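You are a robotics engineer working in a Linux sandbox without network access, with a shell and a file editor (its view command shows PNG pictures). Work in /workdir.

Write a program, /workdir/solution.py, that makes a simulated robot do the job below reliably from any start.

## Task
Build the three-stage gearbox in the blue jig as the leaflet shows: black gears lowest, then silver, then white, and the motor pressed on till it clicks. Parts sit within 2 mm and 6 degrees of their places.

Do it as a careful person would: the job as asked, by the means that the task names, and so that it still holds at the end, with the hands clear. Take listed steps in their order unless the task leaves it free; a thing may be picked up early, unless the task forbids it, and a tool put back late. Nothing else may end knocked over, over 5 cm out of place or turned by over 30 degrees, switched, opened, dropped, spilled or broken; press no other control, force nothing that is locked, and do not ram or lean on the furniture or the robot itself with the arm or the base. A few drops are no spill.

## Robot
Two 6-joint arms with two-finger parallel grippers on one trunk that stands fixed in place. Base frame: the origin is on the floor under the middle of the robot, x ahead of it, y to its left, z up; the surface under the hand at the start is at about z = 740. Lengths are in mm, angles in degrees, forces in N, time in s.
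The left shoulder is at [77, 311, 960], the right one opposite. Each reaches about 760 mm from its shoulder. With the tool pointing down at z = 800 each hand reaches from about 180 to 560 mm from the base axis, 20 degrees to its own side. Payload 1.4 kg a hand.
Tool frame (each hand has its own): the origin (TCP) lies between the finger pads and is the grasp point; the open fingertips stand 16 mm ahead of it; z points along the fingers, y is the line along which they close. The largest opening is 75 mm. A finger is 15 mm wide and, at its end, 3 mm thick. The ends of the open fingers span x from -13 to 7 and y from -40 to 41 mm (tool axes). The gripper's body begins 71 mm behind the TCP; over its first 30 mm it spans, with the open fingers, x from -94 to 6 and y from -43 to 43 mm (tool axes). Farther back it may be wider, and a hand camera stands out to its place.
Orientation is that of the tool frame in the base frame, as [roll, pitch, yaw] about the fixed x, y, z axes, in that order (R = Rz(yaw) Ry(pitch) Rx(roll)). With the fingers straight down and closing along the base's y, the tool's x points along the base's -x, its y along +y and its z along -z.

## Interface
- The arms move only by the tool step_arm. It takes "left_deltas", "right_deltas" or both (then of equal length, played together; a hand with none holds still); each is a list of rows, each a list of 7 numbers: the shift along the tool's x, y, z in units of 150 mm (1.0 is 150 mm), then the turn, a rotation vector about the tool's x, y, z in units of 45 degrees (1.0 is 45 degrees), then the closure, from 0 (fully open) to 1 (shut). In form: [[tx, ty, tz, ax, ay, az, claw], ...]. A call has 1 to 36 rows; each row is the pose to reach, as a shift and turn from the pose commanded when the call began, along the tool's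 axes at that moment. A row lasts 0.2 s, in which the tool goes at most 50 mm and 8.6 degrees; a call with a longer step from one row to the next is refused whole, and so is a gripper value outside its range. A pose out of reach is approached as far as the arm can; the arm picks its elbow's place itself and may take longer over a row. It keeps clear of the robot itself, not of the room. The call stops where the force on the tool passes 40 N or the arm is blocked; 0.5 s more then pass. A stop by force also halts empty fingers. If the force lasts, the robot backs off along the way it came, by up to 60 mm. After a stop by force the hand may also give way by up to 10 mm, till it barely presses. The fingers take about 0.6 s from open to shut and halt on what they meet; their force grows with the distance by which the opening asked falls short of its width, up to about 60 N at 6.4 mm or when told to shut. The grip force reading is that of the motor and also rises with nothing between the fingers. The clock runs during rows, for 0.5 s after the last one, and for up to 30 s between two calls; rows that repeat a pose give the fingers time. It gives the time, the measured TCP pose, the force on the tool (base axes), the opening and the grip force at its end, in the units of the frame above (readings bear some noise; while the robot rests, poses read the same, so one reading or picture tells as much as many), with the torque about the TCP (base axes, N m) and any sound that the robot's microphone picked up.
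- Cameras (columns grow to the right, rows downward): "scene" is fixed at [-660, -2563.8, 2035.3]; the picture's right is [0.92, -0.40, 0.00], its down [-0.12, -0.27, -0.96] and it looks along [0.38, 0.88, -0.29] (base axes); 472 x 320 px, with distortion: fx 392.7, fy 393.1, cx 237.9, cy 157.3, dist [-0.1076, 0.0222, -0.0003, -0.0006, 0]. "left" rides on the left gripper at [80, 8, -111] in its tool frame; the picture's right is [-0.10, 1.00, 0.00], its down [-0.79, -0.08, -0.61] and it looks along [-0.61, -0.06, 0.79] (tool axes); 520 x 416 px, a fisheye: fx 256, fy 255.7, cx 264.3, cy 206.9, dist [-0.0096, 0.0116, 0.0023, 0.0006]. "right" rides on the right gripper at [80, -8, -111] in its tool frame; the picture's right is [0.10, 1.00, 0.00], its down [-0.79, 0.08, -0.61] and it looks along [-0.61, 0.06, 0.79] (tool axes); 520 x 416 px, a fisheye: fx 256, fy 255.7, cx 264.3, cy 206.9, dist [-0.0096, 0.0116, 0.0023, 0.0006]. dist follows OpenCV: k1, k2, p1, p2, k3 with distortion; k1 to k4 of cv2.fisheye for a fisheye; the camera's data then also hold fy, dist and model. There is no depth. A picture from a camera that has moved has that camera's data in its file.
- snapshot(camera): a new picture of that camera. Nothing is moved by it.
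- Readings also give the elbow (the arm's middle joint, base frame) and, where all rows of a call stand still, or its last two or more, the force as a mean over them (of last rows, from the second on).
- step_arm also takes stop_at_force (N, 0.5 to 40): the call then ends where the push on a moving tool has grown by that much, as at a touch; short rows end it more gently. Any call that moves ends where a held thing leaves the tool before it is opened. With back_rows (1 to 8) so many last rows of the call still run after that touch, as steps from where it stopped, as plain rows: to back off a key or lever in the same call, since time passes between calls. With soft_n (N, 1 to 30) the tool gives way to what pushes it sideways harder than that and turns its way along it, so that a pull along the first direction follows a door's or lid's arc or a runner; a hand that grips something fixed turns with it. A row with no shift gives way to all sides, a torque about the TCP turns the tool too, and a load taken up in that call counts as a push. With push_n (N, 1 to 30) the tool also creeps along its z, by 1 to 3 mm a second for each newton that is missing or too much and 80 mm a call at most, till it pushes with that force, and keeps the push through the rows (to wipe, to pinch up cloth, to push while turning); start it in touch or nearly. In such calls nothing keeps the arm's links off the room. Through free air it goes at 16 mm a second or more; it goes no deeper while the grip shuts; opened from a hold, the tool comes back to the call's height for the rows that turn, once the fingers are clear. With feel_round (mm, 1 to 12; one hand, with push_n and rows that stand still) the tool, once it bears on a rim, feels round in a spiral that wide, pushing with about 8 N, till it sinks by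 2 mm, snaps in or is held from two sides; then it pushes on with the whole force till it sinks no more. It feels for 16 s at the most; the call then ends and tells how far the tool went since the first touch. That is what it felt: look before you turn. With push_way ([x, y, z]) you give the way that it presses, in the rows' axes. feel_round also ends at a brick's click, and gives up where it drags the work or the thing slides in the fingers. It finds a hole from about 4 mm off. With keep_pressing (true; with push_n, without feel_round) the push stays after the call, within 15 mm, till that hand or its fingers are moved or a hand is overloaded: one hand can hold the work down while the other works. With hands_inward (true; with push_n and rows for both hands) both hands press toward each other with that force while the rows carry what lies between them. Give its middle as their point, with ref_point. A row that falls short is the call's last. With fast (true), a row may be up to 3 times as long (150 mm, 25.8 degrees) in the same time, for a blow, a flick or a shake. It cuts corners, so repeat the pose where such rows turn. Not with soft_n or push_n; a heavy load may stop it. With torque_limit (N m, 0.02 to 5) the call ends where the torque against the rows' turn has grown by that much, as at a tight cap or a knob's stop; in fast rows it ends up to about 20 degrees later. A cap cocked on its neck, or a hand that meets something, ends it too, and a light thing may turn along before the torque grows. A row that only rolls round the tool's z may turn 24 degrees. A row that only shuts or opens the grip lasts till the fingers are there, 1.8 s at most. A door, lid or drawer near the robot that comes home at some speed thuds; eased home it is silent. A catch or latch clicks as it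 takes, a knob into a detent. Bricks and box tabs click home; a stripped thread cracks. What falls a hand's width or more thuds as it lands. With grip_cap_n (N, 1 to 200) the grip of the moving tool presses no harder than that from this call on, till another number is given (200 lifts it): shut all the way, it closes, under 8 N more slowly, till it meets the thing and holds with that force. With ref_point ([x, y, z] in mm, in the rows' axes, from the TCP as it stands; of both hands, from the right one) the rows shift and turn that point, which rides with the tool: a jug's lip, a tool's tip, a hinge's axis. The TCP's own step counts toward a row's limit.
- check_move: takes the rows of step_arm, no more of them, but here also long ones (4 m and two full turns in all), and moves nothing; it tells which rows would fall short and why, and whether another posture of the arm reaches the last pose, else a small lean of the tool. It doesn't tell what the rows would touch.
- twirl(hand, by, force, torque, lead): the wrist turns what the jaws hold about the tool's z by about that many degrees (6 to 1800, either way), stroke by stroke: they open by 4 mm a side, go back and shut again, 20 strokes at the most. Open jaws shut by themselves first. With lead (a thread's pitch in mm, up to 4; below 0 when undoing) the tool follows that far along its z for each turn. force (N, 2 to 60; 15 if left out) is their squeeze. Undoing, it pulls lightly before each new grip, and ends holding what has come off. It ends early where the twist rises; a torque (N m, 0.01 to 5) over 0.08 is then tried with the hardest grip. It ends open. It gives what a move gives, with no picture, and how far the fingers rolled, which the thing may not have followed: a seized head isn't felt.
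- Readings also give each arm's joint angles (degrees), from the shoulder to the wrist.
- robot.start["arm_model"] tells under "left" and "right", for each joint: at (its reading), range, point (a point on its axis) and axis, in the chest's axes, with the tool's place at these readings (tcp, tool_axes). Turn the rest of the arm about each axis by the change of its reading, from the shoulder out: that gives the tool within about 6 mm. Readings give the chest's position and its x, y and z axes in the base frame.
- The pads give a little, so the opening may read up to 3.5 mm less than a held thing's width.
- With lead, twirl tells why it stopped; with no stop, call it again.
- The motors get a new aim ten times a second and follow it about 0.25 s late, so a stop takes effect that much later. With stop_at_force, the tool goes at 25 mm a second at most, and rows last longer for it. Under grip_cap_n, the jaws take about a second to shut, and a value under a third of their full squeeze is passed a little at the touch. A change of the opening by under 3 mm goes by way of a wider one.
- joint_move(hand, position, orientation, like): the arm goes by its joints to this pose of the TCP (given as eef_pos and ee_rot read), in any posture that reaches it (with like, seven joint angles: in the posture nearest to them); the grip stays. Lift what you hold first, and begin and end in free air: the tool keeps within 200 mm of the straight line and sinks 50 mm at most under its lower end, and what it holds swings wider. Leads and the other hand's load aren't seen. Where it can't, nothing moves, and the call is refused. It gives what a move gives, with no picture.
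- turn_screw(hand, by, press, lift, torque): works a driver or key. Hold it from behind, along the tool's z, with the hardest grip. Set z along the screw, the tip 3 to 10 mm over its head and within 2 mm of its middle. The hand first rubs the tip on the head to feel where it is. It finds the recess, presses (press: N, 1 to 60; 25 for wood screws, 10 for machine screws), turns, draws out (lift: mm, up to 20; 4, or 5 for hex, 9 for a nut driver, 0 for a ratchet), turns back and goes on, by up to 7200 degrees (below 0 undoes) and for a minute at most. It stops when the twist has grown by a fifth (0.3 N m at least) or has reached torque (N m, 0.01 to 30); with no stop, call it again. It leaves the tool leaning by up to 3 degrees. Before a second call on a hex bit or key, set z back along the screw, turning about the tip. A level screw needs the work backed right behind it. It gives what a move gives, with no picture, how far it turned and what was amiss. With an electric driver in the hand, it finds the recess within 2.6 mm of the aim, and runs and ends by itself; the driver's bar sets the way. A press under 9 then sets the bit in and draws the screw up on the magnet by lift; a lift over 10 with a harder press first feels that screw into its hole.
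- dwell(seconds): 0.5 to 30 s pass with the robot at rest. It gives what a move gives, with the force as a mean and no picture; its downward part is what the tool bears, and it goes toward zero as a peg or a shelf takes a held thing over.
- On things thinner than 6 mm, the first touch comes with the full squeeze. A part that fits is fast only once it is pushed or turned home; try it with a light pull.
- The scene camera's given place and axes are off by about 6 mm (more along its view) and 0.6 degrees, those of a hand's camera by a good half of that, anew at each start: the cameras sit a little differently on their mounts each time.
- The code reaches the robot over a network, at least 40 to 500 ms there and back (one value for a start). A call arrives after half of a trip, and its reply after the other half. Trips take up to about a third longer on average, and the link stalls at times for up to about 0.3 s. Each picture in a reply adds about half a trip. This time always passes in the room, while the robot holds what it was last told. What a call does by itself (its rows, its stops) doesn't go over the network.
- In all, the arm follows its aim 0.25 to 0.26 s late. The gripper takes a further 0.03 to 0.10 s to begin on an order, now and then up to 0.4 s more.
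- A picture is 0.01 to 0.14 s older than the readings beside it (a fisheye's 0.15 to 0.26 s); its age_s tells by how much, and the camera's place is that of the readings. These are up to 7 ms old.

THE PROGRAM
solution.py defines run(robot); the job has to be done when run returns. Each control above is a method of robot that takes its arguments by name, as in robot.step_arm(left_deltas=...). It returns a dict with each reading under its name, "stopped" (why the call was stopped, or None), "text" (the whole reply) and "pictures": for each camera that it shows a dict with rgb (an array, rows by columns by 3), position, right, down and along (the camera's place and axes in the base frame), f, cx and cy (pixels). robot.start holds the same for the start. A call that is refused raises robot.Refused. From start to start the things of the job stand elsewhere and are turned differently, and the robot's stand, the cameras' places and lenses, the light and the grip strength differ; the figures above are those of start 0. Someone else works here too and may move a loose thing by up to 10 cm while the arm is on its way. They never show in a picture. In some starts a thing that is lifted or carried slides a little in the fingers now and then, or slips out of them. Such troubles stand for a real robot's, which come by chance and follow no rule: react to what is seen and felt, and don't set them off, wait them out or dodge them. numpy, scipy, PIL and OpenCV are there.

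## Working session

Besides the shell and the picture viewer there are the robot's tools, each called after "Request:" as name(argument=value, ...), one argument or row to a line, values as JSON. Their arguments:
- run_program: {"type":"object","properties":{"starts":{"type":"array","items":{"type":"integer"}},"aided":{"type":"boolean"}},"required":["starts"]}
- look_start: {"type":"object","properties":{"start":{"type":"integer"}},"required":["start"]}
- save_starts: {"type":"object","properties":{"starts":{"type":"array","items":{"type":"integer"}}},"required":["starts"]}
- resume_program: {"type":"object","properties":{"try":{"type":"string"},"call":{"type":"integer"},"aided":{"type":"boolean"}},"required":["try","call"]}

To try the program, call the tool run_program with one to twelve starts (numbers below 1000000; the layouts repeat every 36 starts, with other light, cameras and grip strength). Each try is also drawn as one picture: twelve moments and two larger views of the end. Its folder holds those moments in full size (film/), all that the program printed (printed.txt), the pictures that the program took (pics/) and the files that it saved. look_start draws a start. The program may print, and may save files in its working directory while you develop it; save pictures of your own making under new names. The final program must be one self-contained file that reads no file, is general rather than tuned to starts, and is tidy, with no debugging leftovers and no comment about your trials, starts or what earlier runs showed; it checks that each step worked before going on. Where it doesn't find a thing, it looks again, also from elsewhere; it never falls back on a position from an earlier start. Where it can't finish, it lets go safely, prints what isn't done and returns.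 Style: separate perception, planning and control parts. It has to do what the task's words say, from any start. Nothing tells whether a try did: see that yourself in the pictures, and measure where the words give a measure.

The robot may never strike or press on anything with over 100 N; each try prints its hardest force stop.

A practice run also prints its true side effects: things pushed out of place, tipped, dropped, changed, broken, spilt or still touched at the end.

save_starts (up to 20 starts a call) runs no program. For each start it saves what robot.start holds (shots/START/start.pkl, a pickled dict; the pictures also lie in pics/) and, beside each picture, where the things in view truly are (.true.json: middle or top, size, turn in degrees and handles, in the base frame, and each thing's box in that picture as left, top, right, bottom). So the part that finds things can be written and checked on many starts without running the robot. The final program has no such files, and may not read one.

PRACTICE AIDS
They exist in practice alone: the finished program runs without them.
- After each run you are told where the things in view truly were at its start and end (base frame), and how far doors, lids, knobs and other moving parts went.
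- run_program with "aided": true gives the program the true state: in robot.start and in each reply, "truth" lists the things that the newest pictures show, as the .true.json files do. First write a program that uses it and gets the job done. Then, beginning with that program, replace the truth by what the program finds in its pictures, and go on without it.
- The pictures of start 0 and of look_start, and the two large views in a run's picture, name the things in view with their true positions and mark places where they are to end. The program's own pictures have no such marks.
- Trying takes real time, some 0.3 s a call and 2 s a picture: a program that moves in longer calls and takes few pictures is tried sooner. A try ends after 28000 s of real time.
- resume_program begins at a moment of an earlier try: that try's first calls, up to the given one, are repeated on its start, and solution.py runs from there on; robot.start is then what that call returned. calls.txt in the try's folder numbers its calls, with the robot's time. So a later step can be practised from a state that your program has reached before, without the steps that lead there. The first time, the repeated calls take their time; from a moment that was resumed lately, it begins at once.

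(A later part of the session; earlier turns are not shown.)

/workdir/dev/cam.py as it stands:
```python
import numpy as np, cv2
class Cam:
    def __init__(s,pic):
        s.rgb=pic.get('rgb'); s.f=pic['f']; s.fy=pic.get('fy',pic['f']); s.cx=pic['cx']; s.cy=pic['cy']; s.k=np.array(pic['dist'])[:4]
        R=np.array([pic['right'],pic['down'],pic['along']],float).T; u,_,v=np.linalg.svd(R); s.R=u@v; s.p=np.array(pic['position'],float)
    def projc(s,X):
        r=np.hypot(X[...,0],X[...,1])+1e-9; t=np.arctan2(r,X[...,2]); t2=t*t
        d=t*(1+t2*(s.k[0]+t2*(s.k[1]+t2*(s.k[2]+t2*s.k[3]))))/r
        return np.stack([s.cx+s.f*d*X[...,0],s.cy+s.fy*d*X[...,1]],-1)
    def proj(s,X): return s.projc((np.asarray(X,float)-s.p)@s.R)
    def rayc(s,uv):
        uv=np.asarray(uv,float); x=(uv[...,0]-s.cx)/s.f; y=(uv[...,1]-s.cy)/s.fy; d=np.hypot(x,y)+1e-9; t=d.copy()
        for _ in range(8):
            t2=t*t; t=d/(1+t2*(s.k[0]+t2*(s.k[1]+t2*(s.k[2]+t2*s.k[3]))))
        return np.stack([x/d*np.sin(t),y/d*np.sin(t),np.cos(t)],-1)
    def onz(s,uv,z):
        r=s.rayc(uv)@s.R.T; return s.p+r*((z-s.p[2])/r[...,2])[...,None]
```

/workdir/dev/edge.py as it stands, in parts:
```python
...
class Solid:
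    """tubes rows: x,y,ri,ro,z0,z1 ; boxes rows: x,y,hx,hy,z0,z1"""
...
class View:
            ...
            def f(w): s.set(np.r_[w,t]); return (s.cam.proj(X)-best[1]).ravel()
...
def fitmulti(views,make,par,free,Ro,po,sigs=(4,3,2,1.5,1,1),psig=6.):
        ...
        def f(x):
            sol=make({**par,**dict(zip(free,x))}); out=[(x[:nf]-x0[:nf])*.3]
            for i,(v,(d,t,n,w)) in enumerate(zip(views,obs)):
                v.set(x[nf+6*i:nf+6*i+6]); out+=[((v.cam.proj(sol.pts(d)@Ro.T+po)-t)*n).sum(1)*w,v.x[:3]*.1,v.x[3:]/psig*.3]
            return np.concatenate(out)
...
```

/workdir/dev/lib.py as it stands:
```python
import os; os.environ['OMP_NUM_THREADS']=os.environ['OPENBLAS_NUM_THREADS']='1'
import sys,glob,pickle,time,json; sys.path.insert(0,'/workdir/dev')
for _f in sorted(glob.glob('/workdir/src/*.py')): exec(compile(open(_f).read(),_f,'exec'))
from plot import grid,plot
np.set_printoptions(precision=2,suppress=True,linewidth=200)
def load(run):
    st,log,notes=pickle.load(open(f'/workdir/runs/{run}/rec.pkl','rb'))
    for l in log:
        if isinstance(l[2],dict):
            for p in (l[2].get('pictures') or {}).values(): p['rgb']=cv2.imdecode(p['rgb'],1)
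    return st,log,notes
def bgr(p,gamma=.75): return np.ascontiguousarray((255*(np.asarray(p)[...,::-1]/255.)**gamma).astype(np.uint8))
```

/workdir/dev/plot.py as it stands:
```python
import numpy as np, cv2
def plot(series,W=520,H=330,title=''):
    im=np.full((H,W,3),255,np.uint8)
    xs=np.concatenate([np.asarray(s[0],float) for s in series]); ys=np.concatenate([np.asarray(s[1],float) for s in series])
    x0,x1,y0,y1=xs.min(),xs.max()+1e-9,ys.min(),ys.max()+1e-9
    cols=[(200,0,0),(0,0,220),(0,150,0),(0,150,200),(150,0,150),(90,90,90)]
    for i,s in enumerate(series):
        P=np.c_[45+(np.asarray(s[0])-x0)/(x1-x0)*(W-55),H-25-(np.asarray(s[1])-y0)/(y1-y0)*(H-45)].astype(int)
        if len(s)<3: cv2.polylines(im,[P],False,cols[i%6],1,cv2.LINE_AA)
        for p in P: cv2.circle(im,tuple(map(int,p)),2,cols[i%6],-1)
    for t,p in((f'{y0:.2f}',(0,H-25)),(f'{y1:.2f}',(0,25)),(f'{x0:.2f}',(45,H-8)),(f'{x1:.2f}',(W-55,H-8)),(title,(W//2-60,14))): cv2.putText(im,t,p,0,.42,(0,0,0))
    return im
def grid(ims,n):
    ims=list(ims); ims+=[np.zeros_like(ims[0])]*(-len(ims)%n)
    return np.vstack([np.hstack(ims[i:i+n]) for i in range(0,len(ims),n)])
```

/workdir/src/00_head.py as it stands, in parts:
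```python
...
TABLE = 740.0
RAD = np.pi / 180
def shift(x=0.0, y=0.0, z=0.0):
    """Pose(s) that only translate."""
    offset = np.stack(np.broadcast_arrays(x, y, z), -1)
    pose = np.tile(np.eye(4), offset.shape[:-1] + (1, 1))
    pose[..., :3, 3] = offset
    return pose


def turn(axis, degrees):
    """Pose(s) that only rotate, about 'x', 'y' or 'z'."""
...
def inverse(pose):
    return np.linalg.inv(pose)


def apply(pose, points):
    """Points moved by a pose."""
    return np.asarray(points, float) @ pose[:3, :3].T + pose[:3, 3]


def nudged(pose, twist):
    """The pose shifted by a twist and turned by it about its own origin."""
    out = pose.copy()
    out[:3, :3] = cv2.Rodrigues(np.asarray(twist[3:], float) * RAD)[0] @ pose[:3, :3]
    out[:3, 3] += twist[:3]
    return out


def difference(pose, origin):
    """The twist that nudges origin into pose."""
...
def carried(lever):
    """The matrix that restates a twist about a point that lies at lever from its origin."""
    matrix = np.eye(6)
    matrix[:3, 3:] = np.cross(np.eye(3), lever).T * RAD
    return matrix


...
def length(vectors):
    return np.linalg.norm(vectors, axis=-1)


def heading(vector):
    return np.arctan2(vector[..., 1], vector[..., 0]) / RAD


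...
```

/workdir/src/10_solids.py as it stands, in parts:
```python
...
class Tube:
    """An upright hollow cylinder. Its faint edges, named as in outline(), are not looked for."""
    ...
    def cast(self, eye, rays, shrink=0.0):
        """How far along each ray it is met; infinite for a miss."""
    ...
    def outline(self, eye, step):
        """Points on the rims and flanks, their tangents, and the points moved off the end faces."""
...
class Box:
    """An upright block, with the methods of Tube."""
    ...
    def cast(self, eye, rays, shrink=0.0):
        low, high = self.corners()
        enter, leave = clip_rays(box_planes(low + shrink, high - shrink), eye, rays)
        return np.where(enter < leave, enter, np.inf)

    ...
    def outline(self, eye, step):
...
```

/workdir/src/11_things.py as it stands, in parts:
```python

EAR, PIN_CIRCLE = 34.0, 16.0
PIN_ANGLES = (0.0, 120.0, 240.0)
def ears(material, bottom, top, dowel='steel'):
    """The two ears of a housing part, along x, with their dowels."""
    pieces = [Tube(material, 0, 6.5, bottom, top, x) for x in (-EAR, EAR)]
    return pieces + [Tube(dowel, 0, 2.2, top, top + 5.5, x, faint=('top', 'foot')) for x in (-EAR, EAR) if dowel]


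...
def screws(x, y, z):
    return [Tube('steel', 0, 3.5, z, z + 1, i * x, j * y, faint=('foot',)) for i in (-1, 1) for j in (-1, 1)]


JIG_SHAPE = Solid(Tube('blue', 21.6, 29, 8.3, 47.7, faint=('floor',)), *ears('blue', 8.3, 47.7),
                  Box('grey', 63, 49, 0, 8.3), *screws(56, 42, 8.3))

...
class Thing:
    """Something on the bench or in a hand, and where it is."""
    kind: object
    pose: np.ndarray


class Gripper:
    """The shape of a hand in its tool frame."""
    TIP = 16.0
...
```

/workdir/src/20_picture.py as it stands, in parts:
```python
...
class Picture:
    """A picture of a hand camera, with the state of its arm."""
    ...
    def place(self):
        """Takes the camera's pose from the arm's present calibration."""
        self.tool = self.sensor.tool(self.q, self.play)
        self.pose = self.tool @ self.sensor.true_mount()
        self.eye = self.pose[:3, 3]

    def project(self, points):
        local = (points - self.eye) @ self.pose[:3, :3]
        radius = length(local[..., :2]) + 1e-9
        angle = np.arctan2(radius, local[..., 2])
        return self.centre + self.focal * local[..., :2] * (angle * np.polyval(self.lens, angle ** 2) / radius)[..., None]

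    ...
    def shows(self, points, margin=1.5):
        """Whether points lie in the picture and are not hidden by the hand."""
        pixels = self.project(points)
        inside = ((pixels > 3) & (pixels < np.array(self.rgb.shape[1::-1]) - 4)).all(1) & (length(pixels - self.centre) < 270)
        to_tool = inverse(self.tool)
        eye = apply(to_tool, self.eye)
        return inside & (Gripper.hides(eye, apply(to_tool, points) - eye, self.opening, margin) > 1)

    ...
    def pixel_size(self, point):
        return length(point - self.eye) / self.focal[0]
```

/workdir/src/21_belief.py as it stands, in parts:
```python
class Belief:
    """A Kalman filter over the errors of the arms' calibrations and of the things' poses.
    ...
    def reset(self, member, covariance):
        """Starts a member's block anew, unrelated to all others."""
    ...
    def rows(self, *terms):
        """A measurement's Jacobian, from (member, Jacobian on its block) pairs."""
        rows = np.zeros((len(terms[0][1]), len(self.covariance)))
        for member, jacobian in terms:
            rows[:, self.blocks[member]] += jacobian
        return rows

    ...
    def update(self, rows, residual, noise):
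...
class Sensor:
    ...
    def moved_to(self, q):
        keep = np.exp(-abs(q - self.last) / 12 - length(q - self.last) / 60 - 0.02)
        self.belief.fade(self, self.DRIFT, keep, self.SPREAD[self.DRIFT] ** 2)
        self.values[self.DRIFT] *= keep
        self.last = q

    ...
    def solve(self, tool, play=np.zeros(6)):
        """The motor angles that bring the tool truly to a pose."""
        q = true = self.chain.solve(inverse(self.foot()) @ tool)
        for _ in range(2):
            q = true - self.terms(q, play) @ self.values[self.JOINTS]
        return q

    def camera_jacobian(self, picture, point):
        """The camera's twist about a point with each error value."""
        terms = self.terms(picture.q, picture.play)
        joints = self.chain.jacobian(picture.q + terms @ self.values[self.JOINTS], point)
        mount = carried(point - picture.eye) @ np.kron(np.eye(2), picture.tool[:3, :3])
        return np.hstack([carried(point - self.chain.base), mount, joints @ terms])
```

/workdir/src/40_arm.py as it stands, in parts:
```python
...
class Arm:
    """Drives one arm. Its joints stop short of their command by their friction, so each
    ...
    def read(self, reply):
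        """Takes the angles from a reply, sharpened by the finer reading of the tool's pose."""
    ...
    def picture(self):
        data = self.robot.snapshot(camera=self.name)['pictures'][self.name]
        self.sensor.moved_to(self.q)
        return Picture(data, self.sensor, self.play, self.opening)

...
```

```bash
cd /workdir; cat > src/22_edges.py <<'E'


def visible_edges(picture, thing, others):
    """Points on a thing's edges that the picture shows: their pixels, their normals there, and
    how far each moves along its normal with a twist of the thing."""
    shape = thing.kind.shape
    step = max(1.8 * picture.pixel_size(thing.pose[:3, 3]), shape.radius / 40)
    points, tangents = shape.outline(apply(inverse(thing.pose), picture.eye), step)
    points, tangents = apply(thing.pose, points), tangents @ thing.pose[:3, :3].T
    seen = picture.shows(points)
    for other in others:
        seen &= picture.cast(other, points - picture.eye, 0.3)[0] > 1
    points, tangents = points[seen], tangents[seen]
    pixels = picture.project(points)
    slopes = picture.project(points[:, None] + 0.1 * np.eye(3)) - pixels[:, None]
    along = np.einsum('ni,nij->nj', tangents, slopes)
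    normals = along[:, ::-1] * (1, -1) / (length(along)[:, None] + 1e-9)
    motion = np.einsum('nij,nj->ni', slopes, normals) * 10
    return pixels, normals, np.c_[motion, np.cross(points - thing.pose[:3, 3], motion) * RAD]


def nearest_edges(picture, pixels, normals, spread):
    """The offset along each normal of the best edge within about spread pixels, and its strength."""
    offsets = np.arange(-2.5 * spread - 2, 2.5 * spread + 2.01, 0.5)
    line = pixels[:, None] + offsets[:, None] * normals[:, None]
    beside = normals[:, None, ::-1] * (1, -1)
    profile = sum(cv2.remap(picture.contrast, (line + k * beside).astype(np.float32), None, cv2.INTER_CUBIC,
                            borderMode=cv2.BORDER_REPLICATE) for k in (-1, 0, 1))
    slope = length(profile[:, 4:] - profile[:, :-4]) / 6
    before, middle, after = slope[:, :-2], slope[:, 1:-1], slope[:, 2:]
    score = middle * ((middle >= before) & (middle > after)) * np.exp(-0.5 * (offsets[3:-3] / spread) ** 2)
    best = np.arange(len(pixels)), score.argmax(1)
    fraction = (before[best] - after[best]) / (2 * (before[best] - 2 * middle[best] + after[best]) - 1e-9)
    return offsets[3:-3][best[1]] + 0.5 * np.clip(fraction, -1, 1), middle[best] * (score[best] > 0)


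def coarse_twist(picture, thing, others, prior):
    """The likely twist that shifts the thing's outline onto the picture's strongest edges."""
    middle = apply(thing.pose, thing.kind.shape.middle)
    slopes = (picture.project(middle + np.eye(3)) - picture.project(middle)).T @ carried(middle - thing.pose[:3, 3])[:3]
    spread = slopes @ prior @ slopes.T + np.eye(2)
    reach = int(min(3 * np.sqrt(spread.diagonal().max()), 40))
    pixels, normals, _ = visible_edges(picture, thing, others)
    if reach < 5 or len(pixels) < 8:
        return np.zeros(6)
    every = len(pixels) // 150 + 1
    pixels, normals = pixels[::every], normals[::every].astype(np.float32)
    shifts = np.mgrid[-reach:reach + 1, -reach:reach + 1].reshape(2, -1).T
    where = (pixels + shifts[:, None]).astype(np.float32)
    smooth = cv2.GaussianBlur(picture.contrast, (0, 0), 0.8)
    slope = sum(cv2.remap(cv2.Sobel(smooth, -1, 1 - k, k), where, None, cv2.INTER_NEAREST) * normals[:, k, None] for k in (0, 1))
    score = np.sqrt(np.minimum(length(slope), 100)).mean(1) * (1 - 0.012 * (shifts @ inverse(spread) * shifts).sum(1))
    return prior @ slopes.T @ inverse(spread) @ shifts[score.argmax()]


@dataclass
class Fit:
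    """What a picture tells of a thing's twist, relative to the camera, from its expected pose."""
    pose: np.ndarray
    measured: np.ndarray = None
    noise: np.ndarray = None
    support: float = 0.0
    count: int = 0
    surprise: float = np.inf


def fit_edges(picture, thing, prior, others=()):
    """Fits a thing's outline to a picture; prior is the covariance of its twist."""
    twist = coarse_twist(picture, thing, others, prior)
    prior_weight = inverse(prior)
    for spread in (3, 2, 1.5, 1.2, 1, 1):
        pixels, normals, jacobian = visible_edges(picture, Thing(thing.kind, nudged(thing.pose, twist)), others)
        if len(pixels) < 12:
            return Fit(thing.pose)
        spread = min(spread, 1 + 2 * np.sqrt((jacobian @ prior * jacobian).sum(1).mean()))
        offsets, strength = nearest_edges(picture, pixels, normals, spread)
        wanted = offsets + jacobian @ twist
        for _ in range(3):
            miss = wanted - jacobian @ twist
            weight = np.minimum(strength / 6, 1) / (1 + (miss / (0.45 * spread)) ** 2) / 0.6 ** 2
            information, pull = jacobian.T * weight @ jacobian, jacobian.T * weight @ wanted
            twist = np.linalg.solve(information + prior_weight, pull)
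    pose = nudged(thing.pose, twist)
    ray = apply(pose, thing.kind.shape.middle) - picture.eye
    bias = np.diag([.12 ** 2] * 3 + [(8 / thing.kind.shape.radius) ** 2] * 3)
    bias[:3, :3] += np.outer(ray, ray) * (0.15 / thing.kind.shape.radius) ** 2
    noise = inverse(information + 1e-5 * np.eye(6))
    measured = noise @ (pull + 1e-5 * twist)
    return Fit(pose, measured, noise + bias, np.mean((abs(miss) < 0.8) * np.minimum(strength / 3, 1)), len(pixels),
               measured @ np.linalg.solve(prior + noise + bias, measured))
E
python3 - <<'E'
import re
p='/workdir/src/11_things.py'; s=open(p).read()
s=s.replace('''    kind: object
    pose: np.ndarray
''','''    kind: object
    pose: np.ndarray

    def correct(self, twist):
        self.pose = nudged(self.pose, twist)
''')
open(p,'w').write(s)
E
cat >> dev/lib.py <<'E'
class FakeStart:
    def __init__(s,st): s.start=st
def setup(run):
    st,log,notes=load(run); B=Belief(); arms={n:Arm(FakeStart(st),n,B) for n in('right','left')}
    pics=[]
    for n in notes:
        rep=log[n[2]][2]; p=Picture(rep['pictures'][n[1]],arms[n[1]].sensor,n[3],n[4]); p.tag=n[0]; p.name=n[1]; p.truth=rep.get('truth'); pics.append(p)
    return B,arms,pics
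def draw(p,things,sc=3,half=75,gamma=.75,text='',others=None,c=None):
    uv=np.vstack([visible_edges(p,t,[o for o in (others or things) if o is not t])[0] for t in things])
    if c is None: c=p.project(apply(things[0].pose,things[0].kind.shape.middle))
    c=np.clip(np.array(c).astype(int),half,[520-half,416-half]); x0,y0=c-half
    im=cv2.resize(bgr(p.rgb[y0:y0+2*half,x0:x0+2*half],gamma),None,fx=sc,fy=sc,interpolation=cv2.INTER_CUBIC)
    for u in ((uv-[x0,y0]+.5)*sc-.5): cv2.circle(im,(int(round(u[0])),int(round(u[1]))),1 if sc>2.5 else 0,(0,0,255),-1)
    im=np.ascontiguousarray(im[::-1,::-1]); cv2.putText(im,text,(3,16),0,.5,(0,255,255),1); return im
RUNS=['011_start0','011_start1','011_start5']+[f'012_start{s}' for s in(2,3,4,7,10,14,16,17,18,20,22)]
E
cat > dev/c1.py <<'E'
from lib import *
from types import SimpleNamespace as NS
import re
def rows_for(B,p,t): return B.rows((t,np.eye(6)),(p.sensor,-p.sensor.camera_jacobian(p,t.pose[:3,3])))
def observe(B,p,t,others=(),update=True):
    p.place(); H=rows_for(B,p,t); f=fit_edges(p,t,B.spread(H)+np.diag([.2**2]*3+[.05**2]*3),others)
    if update and f.support>.45 and f.surprise<40: B.update(H,f.measured,f.noise); p.place()
    return f
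def calib(run,shape=JIG_SHAPE,verbose=False):
    B,arms,pics=setup(run); J=[float(v) for v in re.search(r'jig \[(.*)\]',open(f'/workdir/runs/{run}/printed.txt').read())[1].split()]
    jig=Thing(NS(shape=shape),shift(J[0],J[1],TABLE)); B.reset(jig,np.diag([15,15,.1,.03,.03,6])**2)
    V=[p for p in pics if p.tag=='jig']; best=None
    for yaw in range(60,125,10):
        jig.pose=shift(J[0],J[1],TABLE)@turn('z',yaw); f=observe(B,V[0],jig,update=False)
        if best is None or f.support>best[0]: best=(f.support,heading(f.pose[:3,0]))
    jig.pose=shift(J[0],J[1],TABLE)@turn('z',best[1]); out=[]
    for p in V:
        p.sensor.moved_to(p.q); before=difference(jig.pose,np.eye(4)); e0=p.place(); f=observe(B,p,jig); out.append(f)
        if verbose: print(p.name,round(f.support,2),f.count,round(f.surprise,1),f.measured)
    return B,arms,pics,jig,V,out
if __name__=='__main__':
    ims=[]
    for r in RUNS:
        t=time.time(); B,arms,pics,jig,V,out=calib(r,verbose=r==RUNS[0])
        print(r,jig.pose[:3,3],round(heading(jig.pose[:3,0]),1),np.array([f.support for f in out]),np.array([f.surprise for f in out]).round(0),'%.1fs'%(time.time()-t))
        ims.append(draw(V[-2],[Thing(jig.kind,out[-2].pose)],2.2,90))
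    cv2.imwrite('/workdir/view/a.png',grid(ims,5))
E
cd dev; python3 c1.py
```

```text
right 0.78 547 2.4 [ 6.63 10.29 -0.94 -1.61 -0.08 -0.01]
right 0.78 571 1.4 [-0.3   3.26  0.82  0.11  0.02  0.19]
right 0.78 528 4.0 [ 0.86 -0.57 -1.34  0.19  0.35 -0.5 ]
right 0.77 537 5.4 [-1.05 -0.87  1.03 -0.15  0.35 -0.34]
right 0.72 469 8.2 [-2.06  2.73 -0.87  0.27  0.27  0.36]
left 0.74 544 4.8 [ -3.21 -17.28   0.81  -2.51  -1.34  -0.3 ]
left 0.67 540 0.6 [-0.32 -0.25 -0.39 -0.13 -0.06  0.11]
left 0.66 512 2.7 [ 1.9  -1.53  0.12 -0.11 -0.2  -0.32]
left 0.74 536 3.5 [-2.98  1.4  -0.86  0.03  0.44 -0.06]
left 0.7 530 1.7 [ 1.1  -0.19  0.73  0.08 -0.15 -0.07]
011_start0 [474.96  10.52 740.  ] 91.7 [0.78 0.78 0.78 0.77 0.72 0.74 0.67 0.66 0.74 0.7 ] [2. 1. 4. 5. 8. 5. 1. 3. 3. 2.] 1.7s
011_start1 [ 418.02 -162.12  740.  ] 88.1 [0.81 0.86 0.8  0.78 0.77 0.65 0.72 0.75 0.83 0.72] [ 4.  4.  4.  3.  3.  8. 10.  4.  9.  3.] 1.7s
011_start5 [516.04 -97.22 740.  ] 90.6 [0.8  0.86 0.88 0.83 0.84 0.79 0.82 0.8  0.83] [7. 2. 3. 0. 1. 4. 3. 2. 2.] 1.4s
012_start2 [ 475.38 -106.05  740.  ] 89.4 [0.82 0.85 0.84 0.86 0.82 0.75 0.84 0.84 0.83 0.78] [3. 3. 1. 2. 2. 3. 5. 3. 1. 3.] 1.4s
012_start3 [520.29  -4.25 740.  ] 89.1 [0.73 0.78 0.79 0.76 0.72 0.82 0.86 0.8  0.78 0.82] [4. 6. 2. 2. 1. 3. 2. 2. 4. 6.] 1.6s
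012_start4 [414.84  50.82 740.  ] 90.6 [0.79 0.82 0.81 0.81 0.77 0.8  0.78 0.81 0.82 0.79] [ 6. 11.  3.  4.  3. 14.  5. 11.  2.  5.] 1.6s
012_start7 [537.53 -61.1  740.  ] 88.6 [0.81 0.84 0.83 0.83 0.86 0.82 0.85 0.84 0.84 0.81] [ 1.  2.  6.  6.  5. 18. 18. 13.  9.  1.] 1.6s
012_start10 [420.14   7.28 740.  ] 91.3 [0.84 0.77 0.78 0.7  0.69 0.84 0.75 0.75 0.82 0.75] [0. 3. 6. 0. 2. 6. 1. 1. 1. 3.] 1.7s
012_start14 [ 473.22 -148.61  740.  ] 90.2 [0.79 0.8  0.8  0.78 0.85 0.7  0.78 0.75 0.84] [ 1.  5.  4.  2.  4.  4.  6. 10.  6.] 1.6s
012_start16 [473.21  60.35 740.  ] 91.8 [0.73 0.8  0.76 0.79 0.75 0.78 0.66 0.73 0.74 0.68] [3. 8. 5. 7. 3. 7. 6. 4. 2. 5.] 1.3s
012_start17 [483.22  46.99 740.  ] 89.7 [0.78 0.83 0.83 0.79 0.76 0.79 0.7  0.73 0.77 0.74] [ 4.  6.  3.  4. 10.  4.  9.  3.  7.  2.] 1.3s
012_start18 [ 514.74 -100.6   740.  ] 90.6 [0.76 0.85 0.88 0.76 0.81 0.85 0.86 0.82 0.87] [6. 5. 2. 3. 2. 7. 3. 2. 1.] 1.1s
012_start20 [416.29  56.77 740.  ] 91.2 [0.81 0.82 0.79 0.76 0.71 0.77 0.72 0.62 0.75 0.69] [ 2.  2.  4.  5.  8.  9. 17.  6.  8.  3.] 1.2s
012_start22 [475.94  41.45 740.  ] 88.5 [0.74 0.79 0.8  0.77 0.7  0.78 0.68 0.68 0.75 0.69] [3. 4. 3. 5. 6. 6. 7. 2. 5. 2.] 1.6s
```

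View /workdir/view/a.png

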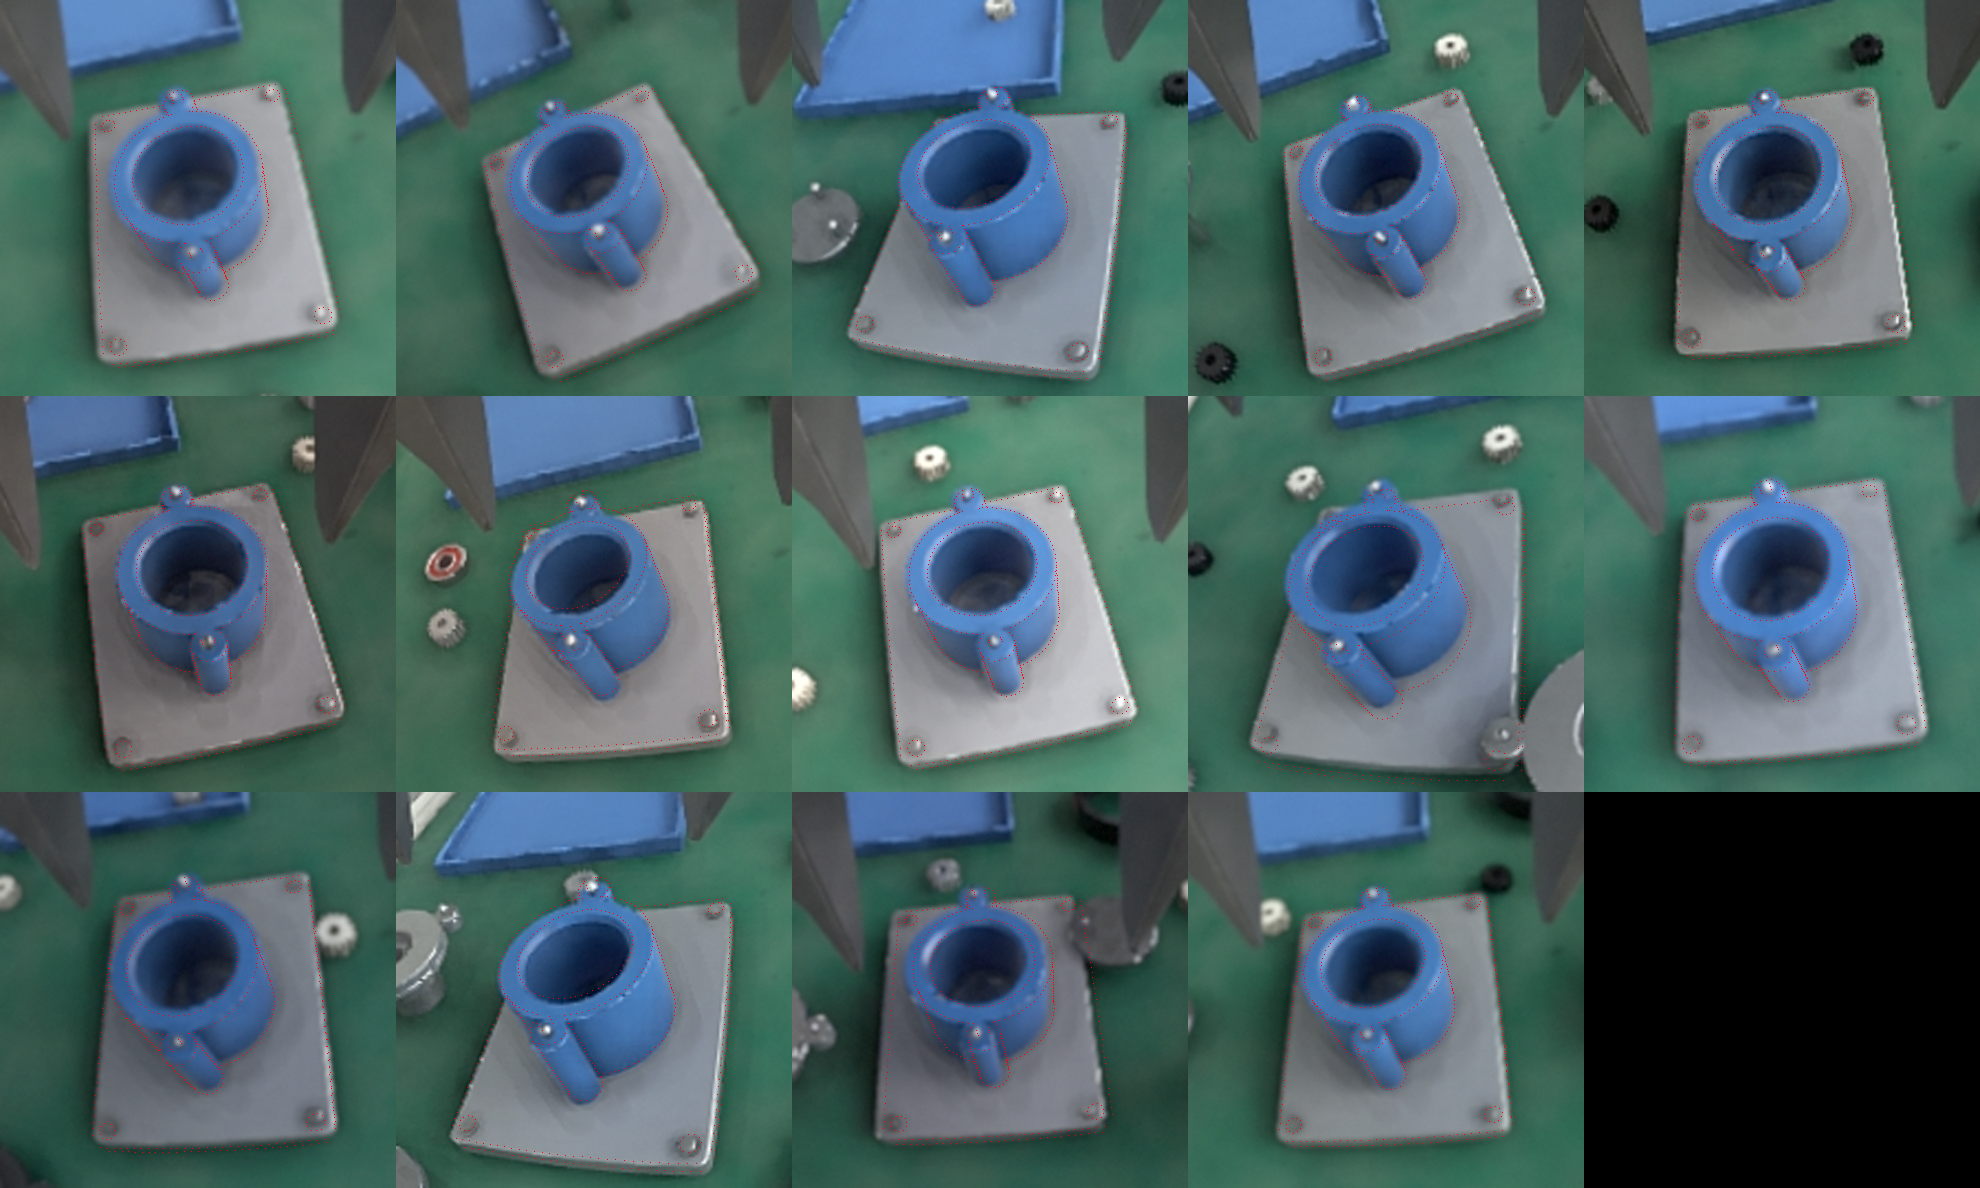

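```bash
cd /workdir/dev; cat > gfit.py <<'E'
from lib import *
import edge as E
def mkview(p,pose,thing_pose=np.eye(4)):
    """old-style view whose world is the thing's frame"""
    C=inverse(pose)@p.pose
    return E.View(dict(rgb=p.rgb,f=p.focal[0],fy=p.focal[1],cx=p.centre[0],cy=p.centre[1],dist=p.lens[3::-1],right=C[:3,0],down=C[:3,1],along=C[:3,2],position=C[:3,3]))
E
cat > c2.py <<'E'
from c1 import *; from gfit import *
def jigm(p): 
    z=p['t']; h=p['h']
    return E.Solid([(0,0,p['ri'],p['ro'],z,h)]+[(s*p['e'],0,0,p['re'],z,h) for s in(-1,1)]+[(a*p['sx'],b*p['sy'],0,p['rs'],z,z+1) for a in(-1,1) for b in(-1,1)],[(0,0,p['hx'],p['hy'],0,z)],skip=[(0,'ib')]+[(i,'ob') for i in range(3,7)])
ims=[]
for r in RUNS[:1]+RUNS[3:9]+RUNS[11:12]:
    B,arms,pics,jig,V,out=calib(r); vs=[]
    for p in V:
        p.place(); f=observe(B,p,jig,update=False); vs.append(mkview(p,f.pose))
    P=dict(t=8.3,h=47.7,ri=21.6,ro=29,e=34,re=6.5,sx=56,sy=42,rs=3.5,hx=63,hy=49)
    par,m=E.fitmulti(vs,jigm,P,['t','h','ri','re','e','sx','sy','rs','hx','hy'],np.eye(3),np.zeros(3),sigs=(3,2,1.5,1,1))
    print(r,{k:round(float(v),1) for k,v in par.items()},round(m,3))
    ims.append(vs[-2].draw(jigm(par),np.eye(3),np.zeros(3),sc=2.7,half=90))
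cv2.imwrite('/workdir/view/a.png',grid(ims,4))
E
time python3 c2.py
```

```text
011_start0 {'t': 0.4, 'h': 40.0, 'ri': 21.6, 'ro': 29.0, 'e': 34.7, 're': 6.0, 'sx': 57.2, 'sy': 43.2, 'rs': 6.1, 'hx': 63.4, 'hy': 49.6} 0.211
012_start2 {'t': 8.1, 'h': 47.2, 'ri': 21.7, 'ro': 29.0, 'e': 34.6, 're': 6.2, 'sx': 57.1, 'sy': 42.9, 'rs': 5.9, 'hx': 62.9, 'hy': 49.0} 0.181
012_start3 {'t': 7.3, 'h': 46.4, 'ri': 21.8, 'ro': 29.0, 'e': 34.7, 're': 6.0, 'sx': 57.2, 'sy': 42.8, 'rs': 5.8, 'hx': 63.0, 'hy': 49.3} 0.197
012_start4 {'t': 0.8, 'h': 39.9, 'ri': 21.7, 'ro': 29.0, 'e': 34.5, 're': 6.2, 'sx': 57.1, 'sy': 42.8, 'rs': 6.0, 'hx': 62.9, 'hy': 49.0} 0.224
012_start7 {'t': 8.2, 'h': 47.2, 'ri': 21.7, 'ro': 29.0, 'e': 34.5, 're': 6.3, 'sx': 57.0, 'sy': 42.7, 'rs': 5.8, 'hx': 62.9, 'hy': 49.0} 0.171
012_start10 {'t': 0.3, 'h': 39.8, 'ri': 21.6, 'ro': 29.0, 'e': 34.6, 're': 6.1, 'sx': 57.2, 'sy': 43.1, 'rs': 6.1, 'hx': 63.2, 'hy': 49.3} 0.195
012_start14 {'t': 8.2, 'h': 47.1, 'ri': 21.6, 'ro': 29.0, 'e': 34.5, 're': 6.2, 'sx': 57.1, 'sy': 42.7, 'rs': 5.8, 'hx': 62.9, 'hy': 49.0} 0.208
012_start18 {'t': 8.2, 'h': 47.1, 'ri': 21.8, 'ro': 29.0, 'e': 34.4, 're': 6.3, 'sx': 57.1, 'sy': 42.6, 'rs': 5.9, 'hx': 62.9, 'hy': 48.9} 0.187
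real	1m1.176s
user	1m0.595s
sys	0m0.840s
```

View /workdir/view/a.png

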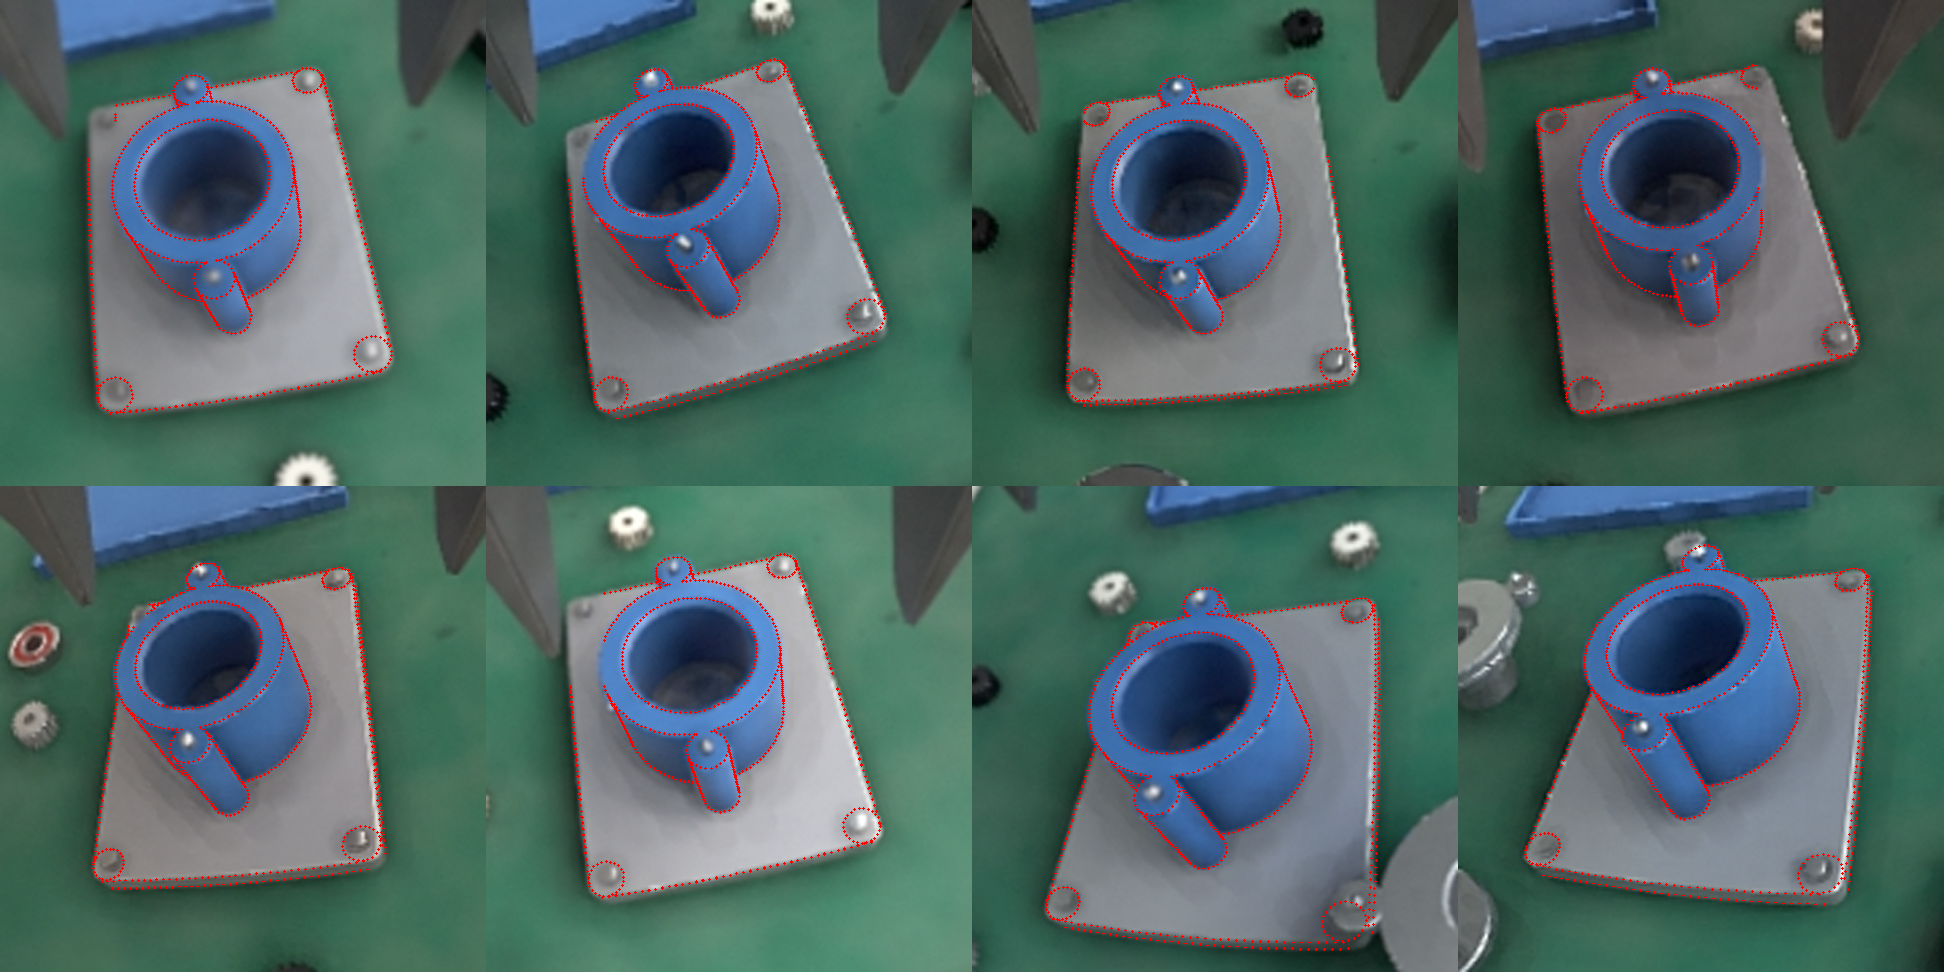

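```bash
cd /workdir; python3 - <<'E'
p='/workdir/src/11_things.py'; s=open(p).read()
s=s.replace("EAR, PIN_CIRCLE = 34.0, 16.0","EAR, PIN_CIRCLE = 34.5, 16.0").replace("0, 6.5, bottom","0, 6.1, bottom")
s=s.replace("""JIG_SHAPE = Solid(Tube('blue', 21.6, 29, 8.3, 47.7, faint=('floor',)), *ears('blue', 8.3, 47.7),
                  Box('grey', 63, 49, 0, 8.3), *screws(56, 42, 8.3))""","""JIG_SHAPE = Solid(Tube('blue', 21.6, 29, 8, 47, faint=('floor',)), *ears('blue', 8, 47),
                  Box('grey', 63, 49, 0, 8, faint=('foot',)))""")
open(p,'w').write(s)
E
cd dev; cat > c3.py <<'E'
from c1 import *
def ortho(pics,z,x0,x1,y0,y1,res):
    X,Y=np.meshgrid(np.arange(x1,x0,-res),np.arange(y1,y0,-res),indexing='ij'); P=np.dstack([X,Y,0*X+z]).reshape(-1,3); acc=np.zeros((len(P),3)); W=np.zeros(len(P))
    for p in pics:
        p.place(); d=length(P-p.eye); w=p.shows(P,4)*((p.eye[2]-z)/d**2*300)**8
        im=cv2.remap(p.rgb,p.project(P).reshape(*X.shape,2).astype(np.float32),None,cv2.INTER_CUBIC).reshape(-1,3); acc+=im*w[:,None]; W+=w
    return np.clip(acc/(W[:,None]+1e-30),0,255).reshape(*X.shape,3)
if __name__=='__main__':
    ims=[]; S={}
    for r in RUNS:
        B,arms,pics,jig,V,out=calib(r); print(r,jig.pose[:3,3],round(heading(jig.pose[:3,0]),1),np.array([f.support for f in out]),np.array([f.surprise for f in out]).round(0))
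        for a in arms.values(): a.sensor.values[36:]=0
        im=bgr(ortho([p for p in pics if p.tag=='survey'],744,140,900,-800,620,2.8)); cv2.putText(im,r,(3,16),0,.5,(0,255,255),1); ims.append(im)
    cv2.imwrite('/workdir/view/a.png',grid(ims,4))
E
python3 c3.py
```

```text
011_start0 [476.58  11.49 740.  ] 91.7 [0.86 0.85 0.81 0.83 0.8  0.81 0.8  0.81 0.84 0.75] [4. 2. 3. 3. 6. 4. 3. 2. 4. 2.]
011_start1 [ 419.43 -162.7   740.  ] 87.9 [0.87 0.89 0.87 0.86 0.84 0.78 0.79 0.83 0.88 0.76] [ 3.  6.  4.  4.  3. 11.  1.  1.  2.  1.]
011_start5 [517.76 -98.01 740.  ] 90.2 [0.88 0.89 0.94 0.89 0.9  0.86 0.89 0.89 0.88] [6. 2. 3. 1. 2. 4. 2. 2. 3.]
012_start2 [ 476.84 -106.16  740.  ] 89.3 [0.88 0.91 0.89 0.88 0.87 0.86 0.89 0.88 0.88 0.82] [3. 2. 1. 1. 2. 4. 4. 2. 1. 2.]
012_start3 [521.16  -4.17 740.  ] 89.0 [0.75 0.85 0.81 0.79 0.73 0.86 0.89 0.86 0.89 0.84] [3. 6. 2. 3. 1. 3. 3. 2. 5. 5.]
012_start4 [415.44  52.01 740.01] 90.6 [0.89 0.9  0.88 0.88 0.85 0.89 0.88 0.88 0.9  0.84] [ 4. 11.  2.  3.  1. 15.  5. 12.  3. 15.]
012_start7 [539.97 -61.53 740.  ] 88.5 [0.86 0.9  0.92 0.88 0.89 0.83 0.89 0.87 0.87 0.8 ] [ 1.  2.  5.  6.  5. 20. 19. 13.  9.  2.]
012_start10 [421.09   7.53 740.01] 91.2 [0.85 0.86 0.83 0.81 0.78 0.87 0.89 0.87 0.88 0.84] [1. 3. 4. 1. 5. 5. 1. 7. 2. 8.]
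012_start14 [ 474.86 -149.11  740.  ] 89.9 [0.87 0.89 0.85 0.81 0.87 0.84 0.84 0.86 0.87] [1. 5. 4. 3. 2. 3. 6. 9. 6.]
012_start16 [474.75  60.9  740.01] 91.6 [0.84 0.9  0.87 0.85 0.83 0.85 0.75 0.79 0.83 0.7 ] [ 4. 10.  3.  4.  2.  6.  7.  7.  2.  6.]
012_start17 [484.36  46.93 740.  ] 89.7 [0.87 0.87 0.88 0.83 0.84 0.84 0.81 0.72 0.85 0.77] [ 5.  5.  4.  3. 10.  5.  9.  2.  6.  0.]
012_start18 [ 516.47 -101.37  740.  ] 90.3 [0.88 0.92 0.94 0.87 0.87 0.87 0.92 0.91 0.91] [5. 6. 1. 3. 2. 7. 3. 3. 3.]
012_start20 [416.46  58.36 740.  ] 91.4 [0.86 0.86 0.86 0.85 0.8  0.8  0.82 0.77 0.82 0.73] [ 1.  1.  3.  3.  5.  7. 16. 10.  8.  4.]
012_start22 [477.26  41.42 740.  ] 88.5 [0.77 0.87 0.84 0.81 0.76 0.83 0.76 0.75 0.78 0.68] [1. 7. 2. 5. 5. 8. 7. 2. 2. 3.]
```

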